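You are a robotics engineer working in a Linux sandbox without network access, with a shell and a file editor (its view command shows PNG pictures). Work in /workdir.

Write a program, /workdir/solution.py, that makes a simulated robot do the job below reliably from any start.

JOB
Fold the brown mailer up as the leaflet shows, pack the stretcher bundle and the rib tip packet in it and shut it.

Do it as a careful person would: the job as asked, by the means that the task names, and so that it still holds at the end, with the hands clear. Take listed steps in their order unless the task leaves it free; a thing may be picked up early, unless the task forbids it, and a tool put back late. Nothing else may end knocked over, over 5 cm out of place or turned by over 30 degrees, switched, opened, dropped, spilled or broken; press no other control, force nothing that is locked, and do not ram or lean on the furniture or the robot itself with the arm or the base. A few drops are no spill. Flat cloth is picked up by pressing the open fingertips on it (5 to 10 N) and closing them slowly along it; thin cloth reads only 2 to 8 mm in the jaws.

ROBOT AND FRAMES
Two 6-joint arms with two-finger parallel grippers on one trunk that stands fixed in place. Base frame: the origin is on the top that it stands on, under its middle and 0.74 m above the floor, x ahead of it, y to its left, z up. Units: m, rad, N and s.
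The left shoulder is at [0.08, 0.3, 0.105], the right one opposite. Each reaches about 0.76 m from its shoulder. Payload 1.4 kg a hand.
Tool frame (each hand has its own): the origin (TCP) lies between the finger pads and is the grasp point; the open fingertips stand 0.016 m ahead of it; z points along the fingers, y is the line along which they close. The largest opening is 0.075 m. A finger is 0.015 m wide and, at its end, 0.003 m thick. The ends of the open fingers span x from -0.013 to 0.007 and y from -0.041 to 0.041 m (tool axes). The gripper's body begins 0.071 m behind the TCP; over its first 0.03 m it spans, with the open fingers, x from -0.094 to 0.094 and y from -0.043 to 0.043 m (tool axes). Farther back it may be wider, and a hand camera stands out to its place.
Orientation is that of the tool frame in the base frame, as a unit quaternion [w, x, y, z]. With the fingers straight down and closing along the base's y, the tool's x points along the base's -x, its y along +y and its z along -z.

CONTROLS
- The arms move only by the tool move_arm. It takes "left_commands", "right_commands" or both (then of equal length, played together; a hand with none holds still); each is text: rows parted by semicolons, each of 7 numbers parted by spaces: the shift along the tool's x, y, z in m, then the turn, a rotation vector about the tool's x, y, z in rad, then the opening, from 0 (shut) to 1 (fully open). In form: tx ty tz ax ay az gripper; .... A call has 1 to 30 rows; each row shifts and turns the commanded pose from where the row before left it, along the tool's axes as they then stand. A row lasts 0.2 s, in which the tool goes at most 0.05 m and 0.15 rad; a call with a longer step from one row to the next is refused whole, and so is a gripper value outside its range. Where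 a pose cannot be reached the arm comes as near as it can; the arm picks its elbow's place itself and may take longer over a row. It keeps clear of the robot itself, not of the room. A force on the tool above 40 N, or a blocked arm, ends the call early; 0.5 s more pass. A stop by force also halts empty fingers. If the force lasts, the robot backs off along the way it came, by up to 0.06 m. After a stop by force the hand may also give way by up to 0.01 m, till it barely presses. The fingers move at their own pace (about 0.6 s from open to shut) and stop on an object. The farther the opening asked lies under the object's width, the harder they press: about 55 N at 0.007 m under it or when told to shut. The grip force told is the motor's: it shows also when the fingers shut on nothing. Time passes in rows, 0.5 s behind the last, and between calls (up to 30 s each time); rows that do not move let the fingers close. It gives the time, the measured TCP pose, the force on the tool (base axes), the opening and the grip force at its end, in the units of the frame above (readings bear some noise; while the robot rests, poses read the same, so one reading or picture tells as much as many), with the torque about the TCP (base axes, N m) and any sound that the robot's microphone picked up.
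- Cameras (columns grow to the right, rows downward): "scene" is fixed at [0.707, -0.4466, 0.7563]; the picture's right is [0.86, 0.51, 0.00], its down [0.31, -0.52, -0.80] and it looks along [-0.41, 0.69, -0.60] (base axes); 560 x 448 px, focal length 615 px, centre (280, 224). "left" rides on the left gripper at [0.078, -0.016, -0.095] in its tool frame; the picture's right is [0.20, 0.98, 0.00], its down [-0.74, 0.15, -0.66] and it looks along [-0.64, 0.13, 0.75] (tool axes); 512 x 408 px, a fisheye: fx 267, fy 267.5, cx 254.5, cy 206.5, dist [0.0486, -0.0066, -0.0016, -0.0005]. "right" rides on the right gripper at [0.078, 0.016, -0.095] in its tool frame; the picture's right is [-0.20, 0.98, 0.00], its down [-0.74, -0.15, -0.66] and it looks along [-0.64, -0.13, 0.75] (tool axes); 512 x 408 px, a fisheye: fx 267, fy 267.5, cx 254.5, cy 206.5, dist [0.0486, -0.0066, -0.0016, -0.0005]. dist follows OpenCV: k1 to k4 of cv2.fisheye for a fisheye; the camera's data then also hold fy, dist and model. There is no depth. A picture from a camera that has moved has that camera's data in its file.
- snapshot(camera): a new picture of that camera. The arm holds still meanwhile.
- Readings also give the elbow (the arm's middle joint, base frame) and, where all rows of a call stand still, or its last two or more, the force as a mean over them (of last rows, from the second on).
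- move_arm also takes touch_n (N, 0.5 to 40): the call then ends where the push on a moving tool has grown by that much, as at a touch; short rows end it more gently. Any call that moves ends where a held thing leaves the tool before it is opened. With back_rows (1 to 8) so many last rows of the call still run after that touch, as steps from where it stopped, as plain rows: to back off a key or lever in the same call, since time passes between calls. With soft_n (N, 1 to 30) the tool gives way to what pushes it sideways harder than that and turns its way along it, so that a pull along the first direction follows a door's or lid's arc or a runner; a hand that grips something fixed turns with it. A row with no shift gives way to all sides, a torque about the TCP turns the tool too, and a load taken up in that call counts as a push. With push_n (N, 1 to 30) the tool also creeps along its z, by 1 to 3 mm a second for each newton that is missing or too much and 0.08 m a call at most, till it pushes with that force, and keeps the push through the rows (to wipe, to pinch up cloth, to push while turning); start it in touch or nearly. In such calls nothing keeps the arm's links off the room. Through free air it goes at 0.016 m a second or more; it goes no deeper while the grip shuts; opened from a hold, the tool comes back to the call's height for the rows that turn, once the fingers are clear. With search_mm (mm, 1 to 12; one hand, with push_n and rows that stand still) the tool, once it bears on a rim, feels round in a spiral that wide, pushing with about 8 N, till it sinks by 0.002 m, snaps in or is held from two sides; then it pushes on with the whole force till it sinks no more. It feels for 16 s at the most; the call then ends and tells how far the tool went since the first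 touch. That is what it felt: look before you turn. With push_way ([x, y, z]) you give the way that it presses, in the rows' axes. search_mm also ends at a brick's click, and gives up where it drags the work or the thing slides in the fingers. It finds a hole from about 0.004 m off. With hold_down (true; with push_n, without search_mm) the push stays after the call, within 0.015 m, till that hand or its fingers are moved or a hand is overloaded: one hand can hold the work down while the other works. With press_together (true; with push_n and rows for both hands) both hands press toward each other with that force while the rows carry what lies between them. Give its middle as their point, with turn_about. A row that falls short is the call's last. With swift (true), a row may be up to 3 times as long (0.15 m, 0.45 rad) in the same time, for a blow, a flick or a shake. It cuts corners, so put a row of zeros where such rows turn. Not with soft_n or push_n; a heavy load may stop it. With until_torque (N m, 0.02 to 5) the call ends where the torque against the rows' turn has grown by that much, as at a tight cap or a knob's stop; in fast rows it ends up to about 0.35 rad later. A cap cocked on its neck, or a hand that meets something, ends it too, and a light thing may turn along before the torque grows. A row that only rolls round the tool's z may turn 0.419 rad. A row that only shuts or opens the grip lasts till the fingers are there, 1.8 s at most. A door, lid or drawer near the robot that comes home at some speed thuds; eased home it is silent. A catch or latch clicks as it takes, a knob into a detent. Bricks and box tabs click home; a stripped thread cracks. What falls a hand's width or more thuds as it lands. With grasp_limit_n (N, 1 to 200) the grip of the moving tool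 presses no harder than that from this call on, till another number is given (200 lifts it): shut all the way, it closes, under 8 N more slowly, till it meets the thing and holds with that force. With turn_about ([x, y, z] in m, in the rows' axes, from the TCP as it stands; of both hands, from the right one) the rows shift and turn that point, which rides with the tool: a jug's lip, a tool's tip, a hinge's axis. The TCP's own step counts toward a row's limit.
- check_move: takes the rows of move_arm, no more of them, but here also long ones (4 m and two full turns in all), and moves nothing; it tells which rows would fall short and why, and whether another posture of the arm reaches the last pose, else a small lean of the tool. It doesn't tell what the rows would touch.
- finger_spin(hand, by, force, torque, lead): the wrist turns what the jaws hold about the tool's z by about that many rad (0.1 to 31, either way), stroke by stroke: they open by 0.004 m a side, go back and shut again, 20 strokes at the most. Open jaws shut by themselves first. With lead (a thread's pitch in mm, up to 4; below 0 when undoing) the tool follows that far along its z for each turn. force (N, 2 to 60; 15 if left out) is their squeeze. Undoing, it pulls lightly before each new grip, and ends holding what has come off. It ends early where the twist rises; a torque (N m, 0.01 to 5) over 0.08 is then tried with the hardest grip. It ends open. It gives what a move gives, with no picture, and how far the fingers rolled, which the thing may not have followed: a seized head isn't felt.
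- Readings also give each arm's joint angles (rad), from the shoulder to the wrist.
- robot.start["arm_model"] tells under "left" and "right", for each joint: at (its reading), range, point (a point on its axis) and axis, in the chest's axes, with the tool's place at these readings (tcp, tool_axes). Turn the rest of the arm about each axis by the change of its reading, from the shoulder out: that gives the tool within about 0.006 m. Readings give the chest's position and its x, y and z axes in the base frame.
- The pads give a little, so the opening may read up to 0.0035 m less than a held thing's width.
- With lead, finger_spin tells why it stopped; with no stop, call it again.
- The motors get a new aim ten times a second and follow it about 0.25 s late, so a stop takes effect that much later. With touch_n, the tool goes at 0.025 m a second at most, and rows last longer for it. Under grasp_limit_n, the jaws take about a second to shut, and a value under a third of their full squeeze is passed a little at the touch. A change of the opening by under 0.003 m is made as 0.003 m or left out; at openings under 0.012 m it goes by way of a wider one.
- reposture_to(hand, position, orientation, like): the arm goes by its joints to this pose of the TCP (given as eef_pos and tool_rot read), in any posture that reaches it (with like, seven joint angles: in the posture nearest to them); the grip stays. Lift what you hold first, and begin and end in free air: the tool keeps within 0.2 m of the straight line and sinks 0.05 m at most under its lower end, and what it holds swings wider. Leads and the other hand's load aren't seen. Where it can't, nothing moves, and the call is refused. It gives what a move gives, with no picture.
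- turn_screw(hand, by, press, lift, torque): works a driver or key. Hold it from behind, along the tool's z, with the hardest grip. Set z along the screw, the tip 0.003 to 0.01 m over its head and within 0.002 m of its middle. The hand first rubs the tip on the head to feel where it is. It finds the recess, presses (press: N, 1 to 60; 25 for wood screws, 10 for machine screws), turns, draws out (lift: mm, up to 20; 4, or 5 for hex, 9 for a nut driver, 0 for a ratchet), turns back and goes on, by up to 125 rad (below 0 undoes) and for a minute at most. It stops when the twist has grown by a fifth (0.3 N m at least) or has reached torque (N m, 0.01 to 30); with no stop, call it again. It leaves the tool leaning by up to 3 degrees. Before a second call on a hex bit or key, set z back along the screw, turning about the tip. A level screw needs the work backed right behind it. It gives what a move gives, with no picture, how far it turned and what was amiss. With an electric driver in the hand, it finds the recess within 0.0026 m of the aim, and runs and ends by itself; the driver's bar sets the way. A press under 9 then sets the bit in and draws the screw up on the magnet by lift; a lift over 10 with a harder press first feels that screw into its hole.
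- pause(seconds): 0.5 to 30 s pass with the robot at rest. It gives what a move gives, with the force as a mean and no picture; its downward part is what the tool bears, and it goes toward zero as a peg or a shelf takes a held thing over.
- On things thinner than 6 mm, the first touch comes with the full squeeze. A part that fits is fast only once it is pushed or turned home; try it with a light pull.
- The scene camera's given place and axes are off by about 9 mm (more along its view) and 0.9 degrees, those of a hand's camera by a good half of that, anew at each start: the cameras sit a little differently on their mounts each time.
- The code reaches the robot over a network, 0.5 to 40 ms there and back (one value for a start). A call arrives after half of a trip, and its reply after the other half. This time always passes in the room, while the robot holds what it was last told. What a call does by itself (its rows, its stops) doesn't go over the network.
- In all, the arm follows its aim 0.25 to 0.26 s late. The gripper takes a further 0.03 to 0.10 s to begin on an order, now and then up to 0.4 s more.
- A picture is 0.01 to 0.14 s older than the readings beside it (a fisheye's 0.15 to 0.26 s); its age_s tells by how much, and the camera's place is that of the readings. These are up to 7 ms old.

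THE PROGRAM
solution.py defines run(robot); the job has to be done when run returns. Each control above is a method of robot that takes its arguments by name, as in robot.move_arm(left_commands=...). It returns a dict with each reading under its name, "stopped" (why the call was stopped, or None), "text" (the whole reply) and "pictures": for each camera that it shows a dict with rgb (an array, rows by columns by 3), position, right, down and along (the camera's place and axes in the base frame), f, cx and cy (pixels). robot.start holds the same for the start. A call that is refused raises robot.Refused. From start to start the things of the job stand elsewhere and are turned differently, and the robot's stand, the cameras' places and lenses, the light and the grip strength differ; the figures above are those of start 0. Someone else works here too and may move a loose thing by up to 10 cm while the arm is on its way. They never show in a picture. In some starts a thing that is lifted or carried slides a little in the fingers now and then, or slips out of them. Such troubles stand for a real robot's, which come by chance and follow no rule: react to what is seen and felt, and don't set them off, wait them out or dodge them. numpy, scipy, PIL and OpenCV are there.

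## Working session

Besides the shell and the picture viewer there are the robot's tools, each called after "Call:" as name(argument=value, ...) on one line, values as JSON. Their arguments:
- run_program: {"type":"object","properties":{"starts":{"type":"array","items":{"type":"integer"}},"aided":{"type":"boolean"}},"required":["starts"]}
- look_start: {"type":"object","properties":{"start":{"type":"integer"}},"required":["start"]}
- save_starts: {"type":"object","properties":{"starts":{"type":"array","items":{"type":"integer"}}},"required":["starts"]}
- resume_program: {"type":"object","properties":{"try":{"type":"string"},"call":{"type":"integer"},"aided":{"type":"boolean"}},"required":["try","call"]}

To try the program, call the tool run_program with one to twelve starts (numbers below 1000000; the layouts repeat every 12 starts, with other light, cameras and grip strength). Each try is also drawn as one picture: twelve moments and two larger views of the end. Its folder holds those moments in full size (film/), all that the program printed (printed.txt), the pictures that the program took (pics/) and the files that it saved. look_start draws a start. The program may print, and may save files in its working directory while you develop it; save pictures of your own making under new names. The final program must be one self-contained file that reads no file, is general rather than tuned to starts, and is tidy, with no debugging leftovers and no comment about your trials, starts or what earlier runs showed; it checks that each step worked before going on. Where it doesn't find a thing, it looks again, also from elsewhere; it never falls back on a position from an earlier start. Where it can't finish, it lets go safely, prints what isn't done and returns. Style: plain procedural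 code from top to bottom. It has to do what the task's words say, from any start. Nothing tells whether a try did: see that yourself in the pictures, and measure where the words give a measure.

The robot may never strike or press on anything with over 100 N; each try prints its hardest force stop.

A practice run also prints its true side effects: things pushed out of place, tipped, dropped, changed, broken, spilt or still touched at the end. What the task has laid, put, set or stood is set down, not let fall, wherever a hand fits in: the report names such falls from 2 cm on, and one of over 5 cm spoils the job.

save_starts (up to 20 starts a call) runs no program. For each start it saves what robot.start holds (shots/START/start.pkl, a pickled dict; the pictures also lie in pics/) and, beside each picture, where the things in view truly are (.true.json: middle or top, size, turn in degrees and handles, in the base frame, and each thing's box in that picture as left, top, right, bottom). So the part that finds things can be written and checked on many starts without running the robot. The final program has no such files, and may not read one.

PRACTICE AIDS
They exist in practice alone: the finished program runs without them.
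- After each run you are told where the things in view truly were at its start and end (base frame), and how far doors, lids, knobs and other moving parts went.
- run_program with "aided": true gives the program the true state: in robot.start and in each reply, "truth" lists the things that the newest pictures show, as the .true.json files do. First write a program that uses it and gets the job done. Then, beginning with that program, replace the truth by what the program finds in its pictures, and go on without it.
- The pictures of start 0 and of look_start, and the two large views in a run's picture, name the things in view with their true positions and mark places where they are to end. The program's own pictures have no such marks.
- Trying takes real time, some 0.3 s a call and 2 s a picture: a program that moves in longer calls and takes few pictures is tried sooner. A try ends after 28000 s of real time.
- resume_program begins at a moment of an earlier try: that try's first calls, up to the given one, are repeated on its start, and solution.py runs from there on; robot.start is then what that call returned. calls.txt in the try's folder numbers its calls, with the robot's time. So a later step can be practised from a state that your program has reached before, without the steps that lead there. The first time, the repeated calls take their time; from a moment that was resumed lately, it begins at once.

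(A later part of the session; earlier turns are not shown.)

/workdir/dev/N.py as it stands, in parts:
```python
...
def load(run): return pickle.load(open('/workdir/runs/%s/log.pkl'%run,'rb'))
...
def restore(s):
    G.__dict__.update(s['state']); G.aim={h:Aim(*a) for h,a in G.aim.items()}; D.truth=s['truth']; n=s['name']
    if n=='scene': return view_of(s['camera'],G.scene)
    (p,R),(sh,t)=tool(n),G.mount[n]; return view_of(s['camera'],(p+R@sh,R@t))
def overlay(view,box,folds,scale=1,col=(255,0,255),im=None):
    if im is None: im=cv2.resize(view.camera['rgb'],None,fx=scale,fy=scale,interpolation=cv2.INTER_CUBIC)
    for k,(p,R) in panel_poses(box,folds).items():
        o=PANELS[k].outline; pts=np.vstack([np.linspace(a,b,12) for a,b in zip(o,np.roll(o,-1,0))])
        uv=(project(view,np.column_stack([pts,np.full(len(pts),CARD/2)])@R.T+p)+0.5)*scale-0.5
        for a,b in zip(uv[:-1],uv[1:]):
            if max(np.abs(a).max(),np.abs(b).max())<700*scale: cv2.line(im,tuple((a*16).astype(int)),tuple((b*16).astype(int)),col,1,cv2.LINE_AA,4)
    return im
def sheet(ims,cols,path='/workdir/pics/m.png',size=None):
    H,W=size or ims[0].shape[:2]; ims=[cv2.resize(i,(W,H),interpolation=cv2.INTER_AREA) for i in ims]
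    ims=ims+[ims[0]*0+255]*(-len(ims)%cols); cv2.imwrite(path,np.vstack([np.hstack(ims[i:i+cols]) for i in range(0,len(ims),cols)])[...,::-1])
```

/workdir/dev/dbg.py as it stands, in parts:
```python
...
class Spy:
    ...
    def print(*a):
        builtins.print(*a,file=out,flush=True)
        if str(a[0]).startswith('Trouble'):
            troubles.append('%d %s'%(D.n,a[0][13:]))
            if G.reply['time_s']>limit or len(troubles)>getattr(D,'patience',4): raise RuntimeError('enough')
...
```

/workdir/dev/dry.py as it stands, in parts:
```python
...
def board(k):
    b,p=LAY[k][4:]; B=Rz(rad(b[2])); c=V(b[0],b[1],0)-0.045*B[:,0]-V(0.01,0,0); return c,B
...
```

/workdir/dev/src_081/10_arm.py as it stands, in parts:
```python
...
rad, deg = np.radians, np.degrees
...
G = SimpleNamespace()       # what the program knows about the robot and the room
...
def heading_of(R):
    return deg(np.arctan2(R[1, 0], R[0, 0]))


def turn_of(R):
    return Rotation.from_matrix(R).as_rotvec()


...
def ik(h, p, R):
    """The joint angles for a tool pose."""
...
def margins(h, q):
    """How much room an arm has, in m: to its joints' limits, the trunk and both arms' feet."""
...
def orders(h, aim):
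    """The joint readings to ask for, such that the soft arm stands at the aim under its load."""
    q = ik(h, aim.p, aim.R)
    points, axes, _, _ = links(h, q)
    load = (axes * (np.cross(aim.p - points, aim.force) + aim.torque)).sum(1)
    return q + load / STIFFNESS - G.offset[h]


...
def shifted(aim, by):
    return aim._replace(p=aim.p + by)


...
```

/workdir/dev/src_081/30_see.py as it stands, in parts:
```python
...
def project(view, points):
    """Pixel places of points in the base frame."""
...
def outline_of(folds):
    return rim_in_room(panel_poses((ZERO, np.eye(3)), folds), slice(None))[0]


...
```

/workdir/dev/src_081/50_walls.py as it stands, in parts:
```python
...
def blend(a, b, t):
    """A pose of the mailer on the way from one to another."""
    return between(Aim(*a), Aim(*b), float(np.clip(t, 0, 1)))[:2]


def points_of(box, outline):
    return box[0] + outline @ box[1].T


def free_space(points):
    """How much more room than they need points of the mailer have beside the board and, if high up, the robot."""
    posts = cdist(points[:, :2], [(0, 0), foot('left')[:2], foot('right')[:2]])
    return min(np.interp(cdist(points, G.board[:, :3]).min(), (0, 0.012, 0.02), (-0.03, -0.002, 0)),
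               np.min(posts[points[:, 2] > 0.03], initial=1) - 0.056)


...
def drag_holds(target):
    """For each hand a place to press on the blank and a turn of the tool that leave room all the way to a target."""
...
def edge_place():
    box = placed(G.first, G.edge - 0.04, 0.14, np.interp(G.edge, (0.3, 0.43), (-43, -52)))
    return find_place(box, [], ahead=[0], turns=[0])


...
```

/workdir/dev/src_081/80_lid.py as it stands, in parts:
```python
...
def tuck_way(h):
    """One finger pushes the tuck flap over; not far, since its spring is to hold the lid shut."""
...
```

View /workdir/pics/m.png

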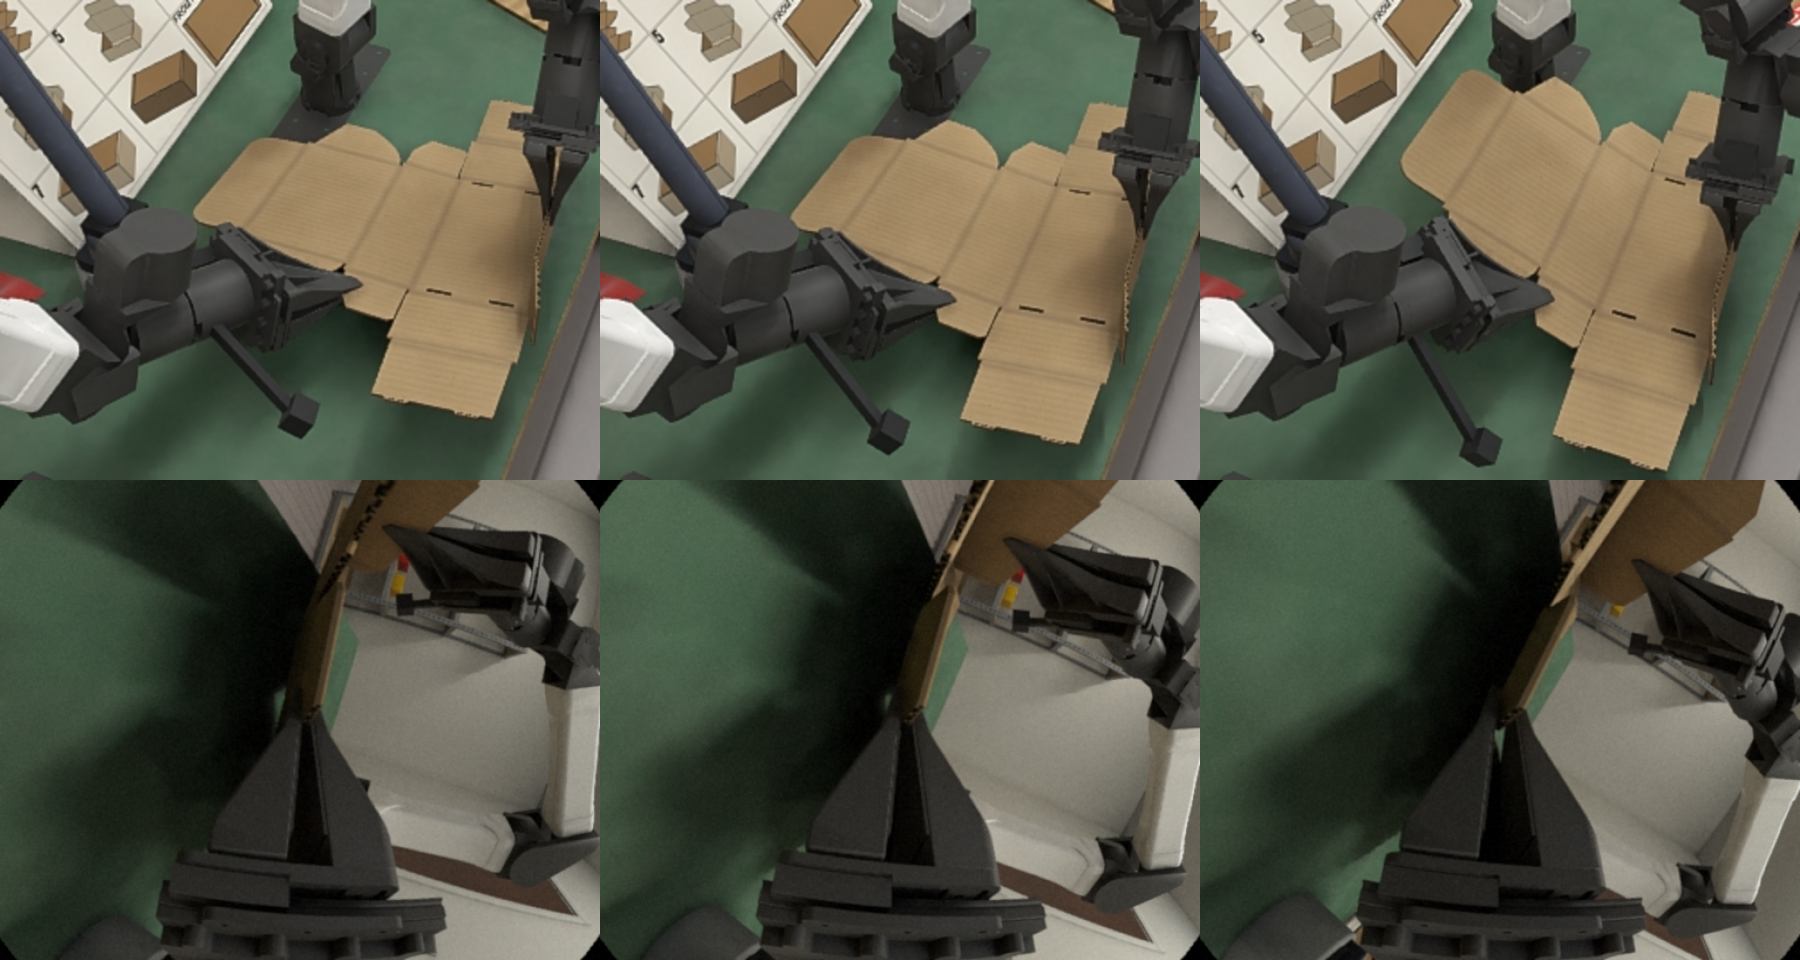

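```bash
cd /workdir
cd runs; awk '/== start/,/== 0 /' 081_start57/log.txt | cut -c1-200 | grep -v "^   place" | head -70; head -3 081_start57/log.txt; grep -n "NOT FOUND" 081*/log.txt | grep -v start49 | cut -c1-200
```

```text
51 == start done t=113 box 225,157,0 th -21 |
drag 0.131 29.4
55 press box 225,157,0 th -21 | | l tip [ -4 129  -2] err [-3 -3 -5] 2deg w0.0 | r tip [   2 -201    3] err [ 2 -1  0] 1deg w0.0
56 press box 225,157,0 th -21 | | l tip [ -8 127  -8] err [-4 -3 -6] 2deg w0.0 | r tip [   3 -202    3] err [1 0 0] 1deg w0.0
57 press box 225,157,0 th -21 | | l tip [ -9 125 -11] err [-1 -2 -3] 1deg w0.0 | r tip [   3 -202    3] err [0 0 0] 0deg w0.0
58 press box 225,157,0 th -21 | | l tip [ -9 124 -12] err [ 0 -1  0] 1deg w0.0 | r tip [   3 -202    3] err [0 0 0] 1deg w0.0
59 press box 247,150,0 th -21 | | l tip [ 18 125 -12] err [ 4 -1  0] 1deg w0.0 | r tip [  29 -199    2] err [ 3  1 -1] 1deg w0.0
60 press box 264,145,0 th -22 | | l tip [ 40 126 -12] err [ 2 -1  0] 1deg w0.0 | r tip [  48 -198    2] err [-2  0  0] 1deg w0.0
61 press box 280,140,0 th -21 | | l tip [ 59 127 -12] err [ 1 -2  0] 1deg w0.0 | r tip [  70 -197    1] err [0 1 0] 1deg w0.0
62 press box 290,137,0 th -21 | | l tip [ 68 129 -12] err [-1 -1  0] 0deg w0.0 | r tip [  82 -196    1] err [1 1 0] 1deg w0.0
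63 press box 290,137,0 th -21 | | l tip [ 69 129 -12] err [-1 -1  0] 0deg w0.0 | r tip [  83 -196    1] err [2 1 0] 1deg w0.0
   67 S 278/327 m0.01 moved 10 err [1 1 0] 1.4 
drag 0.062 29.6
71 press box 290,137,0 th -21 | | l tip [-85 116  -3] err [-3 -4 -6] 1deg w0.0 | r tip [   4 -203    1] err [ 4 -3 -2] 1deg w0.0
72 press box 290,137,0 th -21 | | l tip [-88 113  -8] err [-3 -3 -5] 1deg w0.0 | r tip [   6 -203    1] err [2 0 0] 1deg w0.0
73 press box 290,137,0 th -21 | | l tip [-90 111 -11] err [-2 -2 -3] 1deg w0.0 | r tip [   6 -203    1] err [0 0 0] 1deg w0.0
74 press box 290,137,0 th -21 | | l tip [-90 111 -11] err [ 0 -1  0] 1deg w0.0 | r tip [   6 -203    1] err [0 0 0] 1deg w0.0
75 press box 306,135,0 th -25 | | l tip [-64 121 -12] err [-3  1  0] 1deg w0.0 | r tip [   7 -199    2] err [2 3 0] 1deg w0.0
76 press box 327,129,0 th -30 | | l tip [-22 128 -12] err [8 0 0] 2deg w0.0 | r tip [   7 -195    1] err [2 4 0] 2deg w0.0
77 press box 337,127,0 th -33 | | l tip [ -3 132 -12] err [ 2 -1  0] 1deg w0.0 | r tip [   7 -192    2] err [3 3 0] 2deg w0.0
78 press box 345,125,0 th -35 | | l tip [ 10 134 -13] err [-1 -2  0] 1deg w0.0 | r tip [   7 -190    1] err [2 2 0] 1deg w0.0
79 press box 345,125,0 th -35 | | l tip [ 10 134 -12] err [ 0 -2  0] 0deg w0.0 | r tip [   7 -190    1] err [2 2 0] 1deg w0.0
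   83 S 264/312 m0.01 moved 8 err [2 2 0] 0.7 
drag 0.008 14.9
87 press box 344,125,0 th -35 | | l tip [-92 123  -8] err [ -9   3 -11] 3deg w0.0 | r tip [   3 -200    1] err [ 3  0 -2] 1deg w0.0
88 press box 344,125,0 th -35 | | l tip [-93 125  -9] err [-1  2 -1] 1deg w0.0 | r tip [   5 -200    1] err [1 0 0] 1deg w0.0
89 press box 346,123,0 th -35 | | l tip [-88 122  -8] err [ 3 -2  1] 0deg w0.0 | r tip [   8 -202    1] err [ 2 -1  0] 1deg w0.0
90 press box 346,123,0 th -35 | | l tip [-88 122  -8] err [ 1 -1  0] 0deg w0.0 | r tip [   9 -201    1] err [1 0 0] 1deg w0.0
91 press box 347,123,0 th -35 | | l tip [-88 121  -9] err [ 1 -1  0] 0deg w0.0 | r tip [   9 -201    1] err [1 0 0] 1deg w0.0
92 press box 347,122,0 th -35 | | l tip [-88 121  -9] err [ 0 -1  0] 0deg w0.0 | r tip [  10 -202    1] err [1 1 0] 1deg w0.0
93 press box 347,122,0 th -35 | | l tip [-87 121  -9] err [ 0 -1  0] 0deg w0.0 | r tip [  10 -202    1] err [1 0 0] 1deg w0.0
   97 S 261/309 m0.01 moved 1 err [1 2 0] 0.8 
drag 0.004 15.0
101 press box 347,122,0 th -35 | | l tip [-93 122  -9] err [-10   2 -11] 3deg w0.0 | r tip [   4 -201    1] err [ 4 -1 -2] 1deg w0.0
102 press box 347,122,0 th -35 | | l tip [-95 124  -9] err [-2  2 -1] 1deg w0.0 | r tip [   5 -200    1] err [1 0 0] 1deg w0.0
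103 press box 347,121,0 th -35 | | l tip [-92 123  -8] err [ 1 -1  1] 1deg w0.0 | r tip [   7 -202    1] err [ 2 -1  0] 1deg w0.0
104 press box 347,121,0 th -35 | | l tip [-92 122  -8] err [ 1 -2  0] 1deg w0.0 | r tip [   7 -202    1] err [1 0 0] 1deg w0.0
105 press box 347,121,0 th -35 | | l tip [-92 122  -8] err [ 1 -1  0] 1deg w0.0 | r tip [   7 -202    1] err [0 0 0] 1deg w0.0
106 press box 347,121,0 th -35 | | l tip [-92 122  -9] err [ 0 -1  0] 0deg w0.0 | r tip [   7 -202    1] err [0 0 0] 1deg w0.0
107 press box 347,121,0 th -35 | | l tip [-92 122  -9] err [ 0 -1  0] 0deg w0.0 | r tip [   7 -201    1] err [0 0 0] 1deg w0.0
   111 S 265/314 m0.01 moved 1 err [2 2 0] 0.8 
drag 0.003 15.0
115 press box 347,121,0 th -35 | | l tip [-90 124  -7] err [ -8   3 -10] 3deg w0.0 | r tip [   2 -199    1] err [ 2  1 -2] 1deg w0.0
116 press box 347,121,0 th -35 | | l tip [-92 124  -9] err [-2  1 -2] 2deg w0.0 | r tip [   4 -199    1] err [2 0 0] 1deg w0.0
117 press box 347,121,0 th -35 | | l tip [-93 125  -9] err [0 1 0] 1deg w0.0 | r tip [   4 -199    1] err [0 0 0] 1deg w0.0
118 press box 349,119,0 th -35 | | l tip [-89 123  -8] err [ 3 -2  1] 0deg w0.0 | r tip [   7 -200    1] err [ 2 -1 -1] 1deg w0.0
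119 press box 349,119,0 th -35 | | l tip [-89 123  -9] err [ 2 -2  0] 0deg w0.0 | r tip [   7 -200    1] err [ 2 -1  0] 1deg w0.0
120 press box 349,119,0 th -35 | | l tip [-89 122  -9] err [ 2 -2  0] 0deg w0.0 | r tip [   7 -200    1] err [ 1 -1  0] 1deg w0.0
121 press box 349,119,0 th -35 | | l tip [-89 123  -9] err [ 2 -1  0] 0deg w0.0 | r tip [   7 -200    1] err [1 0 0] 1deg w0.0
122 press box 349,119,0 th -35 | | l tip [-89 123  -9] err [ 2 -1  0] 0deg w0.0 | r tip [   7 -200    1] err [1 0 0] 1deg w0.0
   126 S 259/307 m0.01 moved 0 err [2 2 0] 0.8 
drag 0.001 15.0
130 press box 348,119,0 th -35 | | l tip [-92 123  -7] err [ -9   3 -10] 4deg w0.0 | r tip [   4 -202    1] err [ 4 -2 -2] 1deg w0.0
131 press box 348,119,0 th -35 | | l tip [-93 123  -9] err [-2  1 -2] 2deg w0.0 | r tip [   4 -202    1] err [0 0 0] 1deg w0.0
132 press box 348,119,0 th -35 | | l tip [-94 123 -10] err [-1  0  0] 1deg w0.0 | r tip [   4 -202    1] err [0 0 0] 0deg w0.0
133 press box 350,118,0 th -35 | | l tip [-89 122  -8] err [ 4 -2  1] 0deg w0.0 | r tip [   6 -203    1] err [ 2 -1  0] 1deg w0.0
134 press box 350,118,0 th -35 | | l tip [-90 122  -8] err [ 3 -1  0] 0deg w0.0 | r tip [   6 -203    1] err [ 1 -1  0] 1deg w0.0
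135 press box 350,118,0 th -35 | | l tip [-90 122  -8] err [ 3 -1  0] 0deg w0.0 | r tip [   6 -203    1] err [1 0 0] 1deg w0.0
136 press box 350,118,0 th -35 | | l tip [-90 123  -9] err [ 3 -1  0] 0deg w0.0 | r tip [   6 -202    1] err [1 0 0] 1deg w0.0
137 press box 350,118,0 th -35 | | l tip [-90 123  -9] err [3 0 0] 0deg w0.0 | r tip [   6 -202    1] err [1 0 0] 1deg w0.0
   141 S 262/311 m0.01 moved 1 err [1 2 0] 0.5 
drag 0.001 14.8
145 press box 349,117,0 th -35 | | l tip [-90 124  -9] err [ -7   3 -11] 3deg w0.0 | r tip [   5 -201    1] err [ 5 -1 -2] 1deg w0.0
146 press box 349,117,0 th -35 | | l tip [-90 125  -9] err [-1  1 -1] 2deg w0.0 | r tip [   7 -201    1] err [ 2  0 -1] 1deg w0.0
147 press box 349,118,0 th -35 | | l tip [-92 127 -10] err [-2  2 -1] 2deg w0.0 | r tip [   6 -199    2] err [-1  1  1] 1deg w0.0
148 press box 349,119,0 th -35 | | l tip [-93 127 -10] err [-2  2  0] 2deg w0.0 | r tip [   5 -199    2] err [-2  1  0] 1deg w0.0
149 press box 349,119,0 th -35 | | l tip [-93 127 -10] err [-2  2  0] 2deg w0.0 | r tip [   5 -199    2] err [-2  1  0] 1deg w0.0
150 press box 349,119,0 th -35 | | l tip [-93 127 -10] err [-2  2  0] 2deg w0.0 | r tip [   4 -199    1] err [-2  1  0] 1deg w0.0
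151 press box 349,119,0 th -35 | | l tip [-93 127 -10] err [-2  2  0] 2deg w0.0 | r tip [   5 -199    1] err [-1  1  0] 1deg w0.0
   155 S 265/312 m0.01 moved 1 err [1 3 0] 0.6 
   est err mm [-17.3  -2.5   0. ] deg [0.  0.  1.1]
edge 0.39 right {'left': 50, 'right': 50} [[0.9, -0.1, 4.7, -0.9, 2.6, 1.3], [1.5, -0.2, 2.0, 0.9, 1.9, -0.9]]
51 == start done t=113 box 225,157,0 th -21 |
081_start108/log.txt:38:   95 R NOT FOUND 169/203 m0.20
081_start126/log.txt:79:   170 S NOT FOUND 73/80 m0.21 75/82 m0.21 74/81 m0.21 75/81 m0.20 73/79 m0.21
081_start128/log.txt:150:   288 L NOT FOUND 20/27 m0.19 18/26 m0.19 4/12 m0.09
081_start57/log.txt:330:   557 L NOT FOUND 19/24 m0.16 11/23 m0.16 0/1 m0.07
081_start58/log.txt:135:   247 R NOT FOUND 123/187 m0.22 131/189 m0.22 61/90 m0.16
081_start58/log.txt:152:   282 L NOT FOUND 0/1 m0.74 0/1 m0.74 36/61 m0.23
081_start58/log.txt:166:   311 L NOT FOUND 63/82 m0.23 65/81 m0.23 14/24 m0.08
```

```bash
cd /workdir/runs; grep -E "^drag|Trouble|place|== " 081_start57/log.txt | head -40 | cut -c1-150 | tr '\n' ';'; cd ../dev; cat > a5.py <<'E'
from N import *
np.set_printoptions(linewidth=200,suppress=True)
L=load('081_start57'); s=[s for s in L['shots'] if s['n']==97][0]; v=restore(s); G.offset=dict(G.calibrated)
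goal=edge_place(); print(G.box[0],heading_of(G.box[1]),goal[0],heading_of(goal[1]),G.edge)
outline=outline_of(G.folds)[::3]
for t in np.linspace(0,1,6):
    b=blend(G.box,goal,t); P=points_of(b,outline)
    print(round(t,1),round(1000*free_space(P),1),round(1000*cdist(P,G.board[:,:3]).min()),drag_holds(b) is not None)
im=overlay(v,goal,{},2); 
for p in project(v,G.board[:,:3]): cv2.circle(im,np.int32(p*2).tolist(),1,(0,0,255),-1)
sheet([im],1)
E
python3 a5.py
```

```text
51 == start done t=113 box 225,157,0 th -21 |;   place [  0. -20.   0.] 0 -27;drag 0.131 29.4;drag 0.062 29.6;drag 0.008 14.9;drag 0.004 15.0;drag 0.003 15.0;drag 0.001 15.0;drag 0.001 14.8;drag 0.0 14.8;Trouble with the front wall: the blank could not be brought to the edge of the table.;   place [  0. -20.   0.] 0 -27;drag 0.0 14.9;drag 0.004 14.8;drag 0.001 14.9;drag 0.003 14.9;drag 0.004 14.8;drag 0.0 15.0;drag 0.004 15.1;drag 0.001 15.2;Trouble with the front wall: the blank could not be brought to the edge of the table.;   place [  0. -20.   0.] 0 -27;drag 0.001 15.3;drag 0.001 11.4;drag 0.002 11.2;drag 0.006 11.2;drag 0.003 2.8;   place [0. 0. 0.] 0 0;359 == 0 the front wall done t=700 box 278,141,0 th -1 |fw=89 Lfe=-14 Rfe=-14?;   place [0. 0. 0.] 0 0;   place [0. 0. 0.] 0 0;   place [0. 0. 0.] 0 0;   place [0. 0. 0.] 0 0;   place [0. 0. 0.] 0 0;383 == 1 the back wall done t=768 box 288,133,0 th 10 |fw=88 bw=74 Lfe=-14 Lbe=-2 Rfe=-13?;   place [0. 0. 0.] 0 0;401 == 2 the right ears done t=810 box 282,84,0 th 9 |fw=91 bw=54 Lfe=-13 Lbe=-2 Rfe=91 Rbe=89;   place [0. 0. 0.] 0 0;412 == 3 the right flap done t=835 box 288,74,0 th 9 |fw=88 bw=57 Lfe=-13 Rfe=91 Rbe=89 Row=48 Rwt=31? Riw=6?;   place [0. 0. 0.] 0 0;   place [  0. -20.   0.] 0 -27
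[0.34822745 0.12280511 0.        ] -34.33803441180442 [0.35005181 0.12       0.        ] -49.234355796651805 0.3900518059516372
0.0 -0.6 18 True
0.2 -5.2 11 True
0.4 -10.4 8 True
0.6 -2.2 12 True
0.8 -1.1 16 True
1.0 -0.7 17 True
```

View /workdir/pics/m.png

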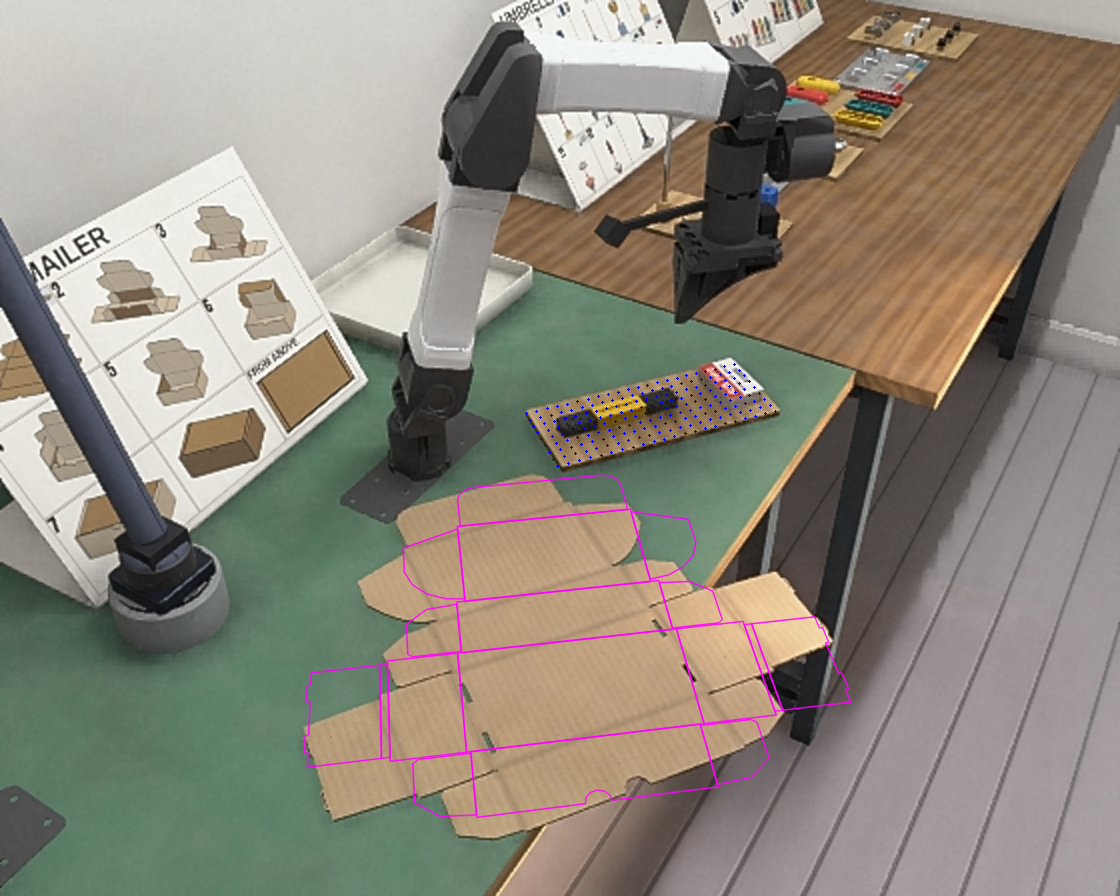

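```bash
cd /workdir/dev; grep -h heard ../runs/081*/log.txt | cut -d' ' -f5- | sort | uniq -c; cat > a6.py <<'E'
from N import *
np.set_printoptions(linewidth=200,suppress=True)
names=['lo%d'%i for i in range(1,7)]+['hi%d'%i for i in range(1,7)]+['pole','own','other']
for r in (112,126,108,113,111,50,57):
    L=load('081_start%d'%r); 
    S=[s for s in L['shots'] if s['tag']=='the tuck flap' and s['name']=='right']
    s=S[0]; restore(s); h='right'
    way=[shifted(tuck_way(h)[0],0.055*Z)]+tuck_way(h)
    print(r,(G.box[0]*1000).round(),round(heading_of(G.box[1])),deg(G.offset[h]).round(1),['%s %d'%(names[m.argmin()],1000*m.min()) for a in way[:9] for m in [margins(h,orders(h,a))]])
    for f in L['log']:
        if s['n']-1<=f['n']<=s['n']+2 and r in (112,126,108):
            c=f['command'][h]; p=np.array(f['r'][h+'_eef_pos']); w,x,y,z=f['r'][h+'_tool_rot']; R=Rotation.from_quat([x,y,z,w]).as_matrix()
            print('   ',f['n'],'q',deg(ik(h,p,R)).round(),'dq',deg(ik(h,*c)-ik(h,p,R)).round(1),'F',f['r'][h+'_contact_force'],'p',p.round(3))
E
python3 a6.py
```

```text
     24 heard click, click
112 [263.  -2.  -0.] -13 [ 0.9  0.8  0.3  0.9  0.8 -0.2] ['own 48', 'own 49', 'own 55', 'own 62', 'own 62', 'own 61', 'own 58', 'own 57', 'own 56']
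    276 q [ 67. -14.  89.  66.  84.  -7.] dq [ 0.9  1.7 -4.6  2.7 -0.2  0.5] F [0.1, -1.4, -2.3] p [ 0.164 -0.025  0.269]
    278 q [ 68. -18. 106.  54.  84.  -7.] dq [ 0.6  1.3 -3.8  1.7 -0.3  0.9] F [1.0, 3.5, 3.5] p [ 0.16  -0.022  0.213]
    279 q [ 63. -18. 104.  55.  80. -11.] dq [ 0.2  1.9 -4.8  2.1  0.4  0.2] F [-2.3, -1.5, -3.6] p [ 0.176 -0.027  0.217]
126 [261.   1.  -0.] -13 [-0.5  1.1 -0.2  1.6  1.1 -1. ] ['own 51', 'own 52', 'own 57', 'own 63', 'own 62', 'own 61', 'own 59', 'own 58', 'own 56']
    293 q [ 69. -15.  91.  64.  84.  -6.] dq [ 0.6  1.8 -5.7  3.5 -0.2  0.2] F [2.0, 1.1, -0.7] p [ 0.154 -0.018  0.265]
    295 q [ 70. -18. 106.  52.  84.  -5.] dq [ 0.6  1.2 -4.2  2.1 -0.   0.7] F [3.3, 2.9, 4.2] p [ 0.153 -0.014  0.211]
    296 q [ 65. -17. 105.  53.  80.  -9.] dq [ 0.   2.  -5.6  2.7  1.4  0.1] F [-4.0, -0.1, -3.8] p [ 0.166 -0.018  0.214]
108 [268. -14.  -0.] -14 [ 1.4 -0.3  0.9 -2.1 -0.8  1.7] ['own 37', 'own 37', 'own 43', 'own 51', 'own 50', 'own 49', 'own 47', 'own 45', 'own 44']
    276 q [ 66. -12.  85.  72.  86.  -8.] dq [-0.3 -0.7  0.1 -0.2  0.  -0.1] F [1.8, 4.5, 5.4] p [ 0.169 -0.039  0.271]
    278 q [ 67. -17. 102.  59.  86.  -8.] dq [-0.5 -0.3  0.1 -0.2 -0.2  0. ] F [1.4, 1.0, 3.0] p [ 0.168 -0.035  0.217]
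    279 q [ 61. -17. 101.  60.  83. -12.] dq [-0.7  0.5 -1.   0.4 -0.7 -0.5] F [-4.5, -2.3, -6.0] p [ 0.188 -0.042  0.221]
113 [230.  -5.  -0.] -14 [ 0.1  0.5  1.3  0.7 -1.6 -1.8] ['pole 38', 'pole 38', 'own 40', 'own 41', 'own 39', 'own 39', 'own 37', 'own 37', 'own 36']
111 [267.  -5.  -0.] -14 [ 0.8  0.3  1.1 -0.4  0.4 -2.1] ['own 46', 'own 47', 'own 52', 'own 58', 'own 57', 'own 57', 'own 54', 'own 53', 'own 52']
50 [259.  -5.  -0.] -14 [ 2.7  0.6 -0.  -1.9 -0.1 -3.2] ['own 36', 'own 37', 'own 40', 'own 46', 'own 44', 'own 43', 'own 41', 'own 40', 'own 38']
57 [283. -19.  -0.] -13 [ 1.5 -0.2  2.   0.9  1.9 -0.9] ['own 48', 'own 50', 'own 58', 'own 69', 'own 68', 'own 68', 'own 65', 'own 63', 'own 61']
```

```bash
cd /workdir/dev; cat > a7.py <<'E'
from N import *
np.set_printoptions(linewidth=220,suppress=True)
import sys
for r,lo,hi in ((112,235,277),(126,250,294)):
    L=load('081_start%d'%r); h='right'; last=None
    for f in L['log']:
        if lo<=f['n']<=hi:
            c=f['command'][h]; p=np.array(f['r'][h+'_eef_pos']); w,x,y,z=f['r'][h+'_tool_rot']; R=Rotation.from_quat([x,y,z,w]).as_matrix()
            if last is None or np.abs(last-c[0]).max()>1e-4 or f['r'].get('stopped'): print('   ',f['n'],f['name'][:4],'q',deg(ik(h,p,R)).round(),'lag',((c[0]-p)*1000).round(),deg(turn_of(c[1]@R.T)).round(1),'F',f['r'][h+'_contact_force'],[k for k in f['r'] if 'reach' in k],f['r'].get('stopped') or '')
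            last=c[0]
    print()
E
python3 a7.py
```

```text
    236 move q [-50.  12.  91.  74.  89.  -5.] lag [-4.  5. 10.] [ 0.6  0.9 -0.6] F [-0.9, 1.0, -0.8] [] 
    276 move q [ 67. -14.  89.  66.  84.  -7.] lag [-4.  4. 13.] [0.4 0.3 0.6] F [0.1, -1.4, -2.3] [] 

    250 move q [-49.  12.  92.  73.  89.  -4.] lag [-3.  6. 13.] [ 0.5  0.6 -0.7] F [-2.0, 1.7, -0.8] [] 
    293 move q [ 69. -15.  91.  64.  84.  -6.] lag [-3.  2. 18.] [0.5 0.1 0.6] F [2.0, 1.1, -0.7] [] 
```

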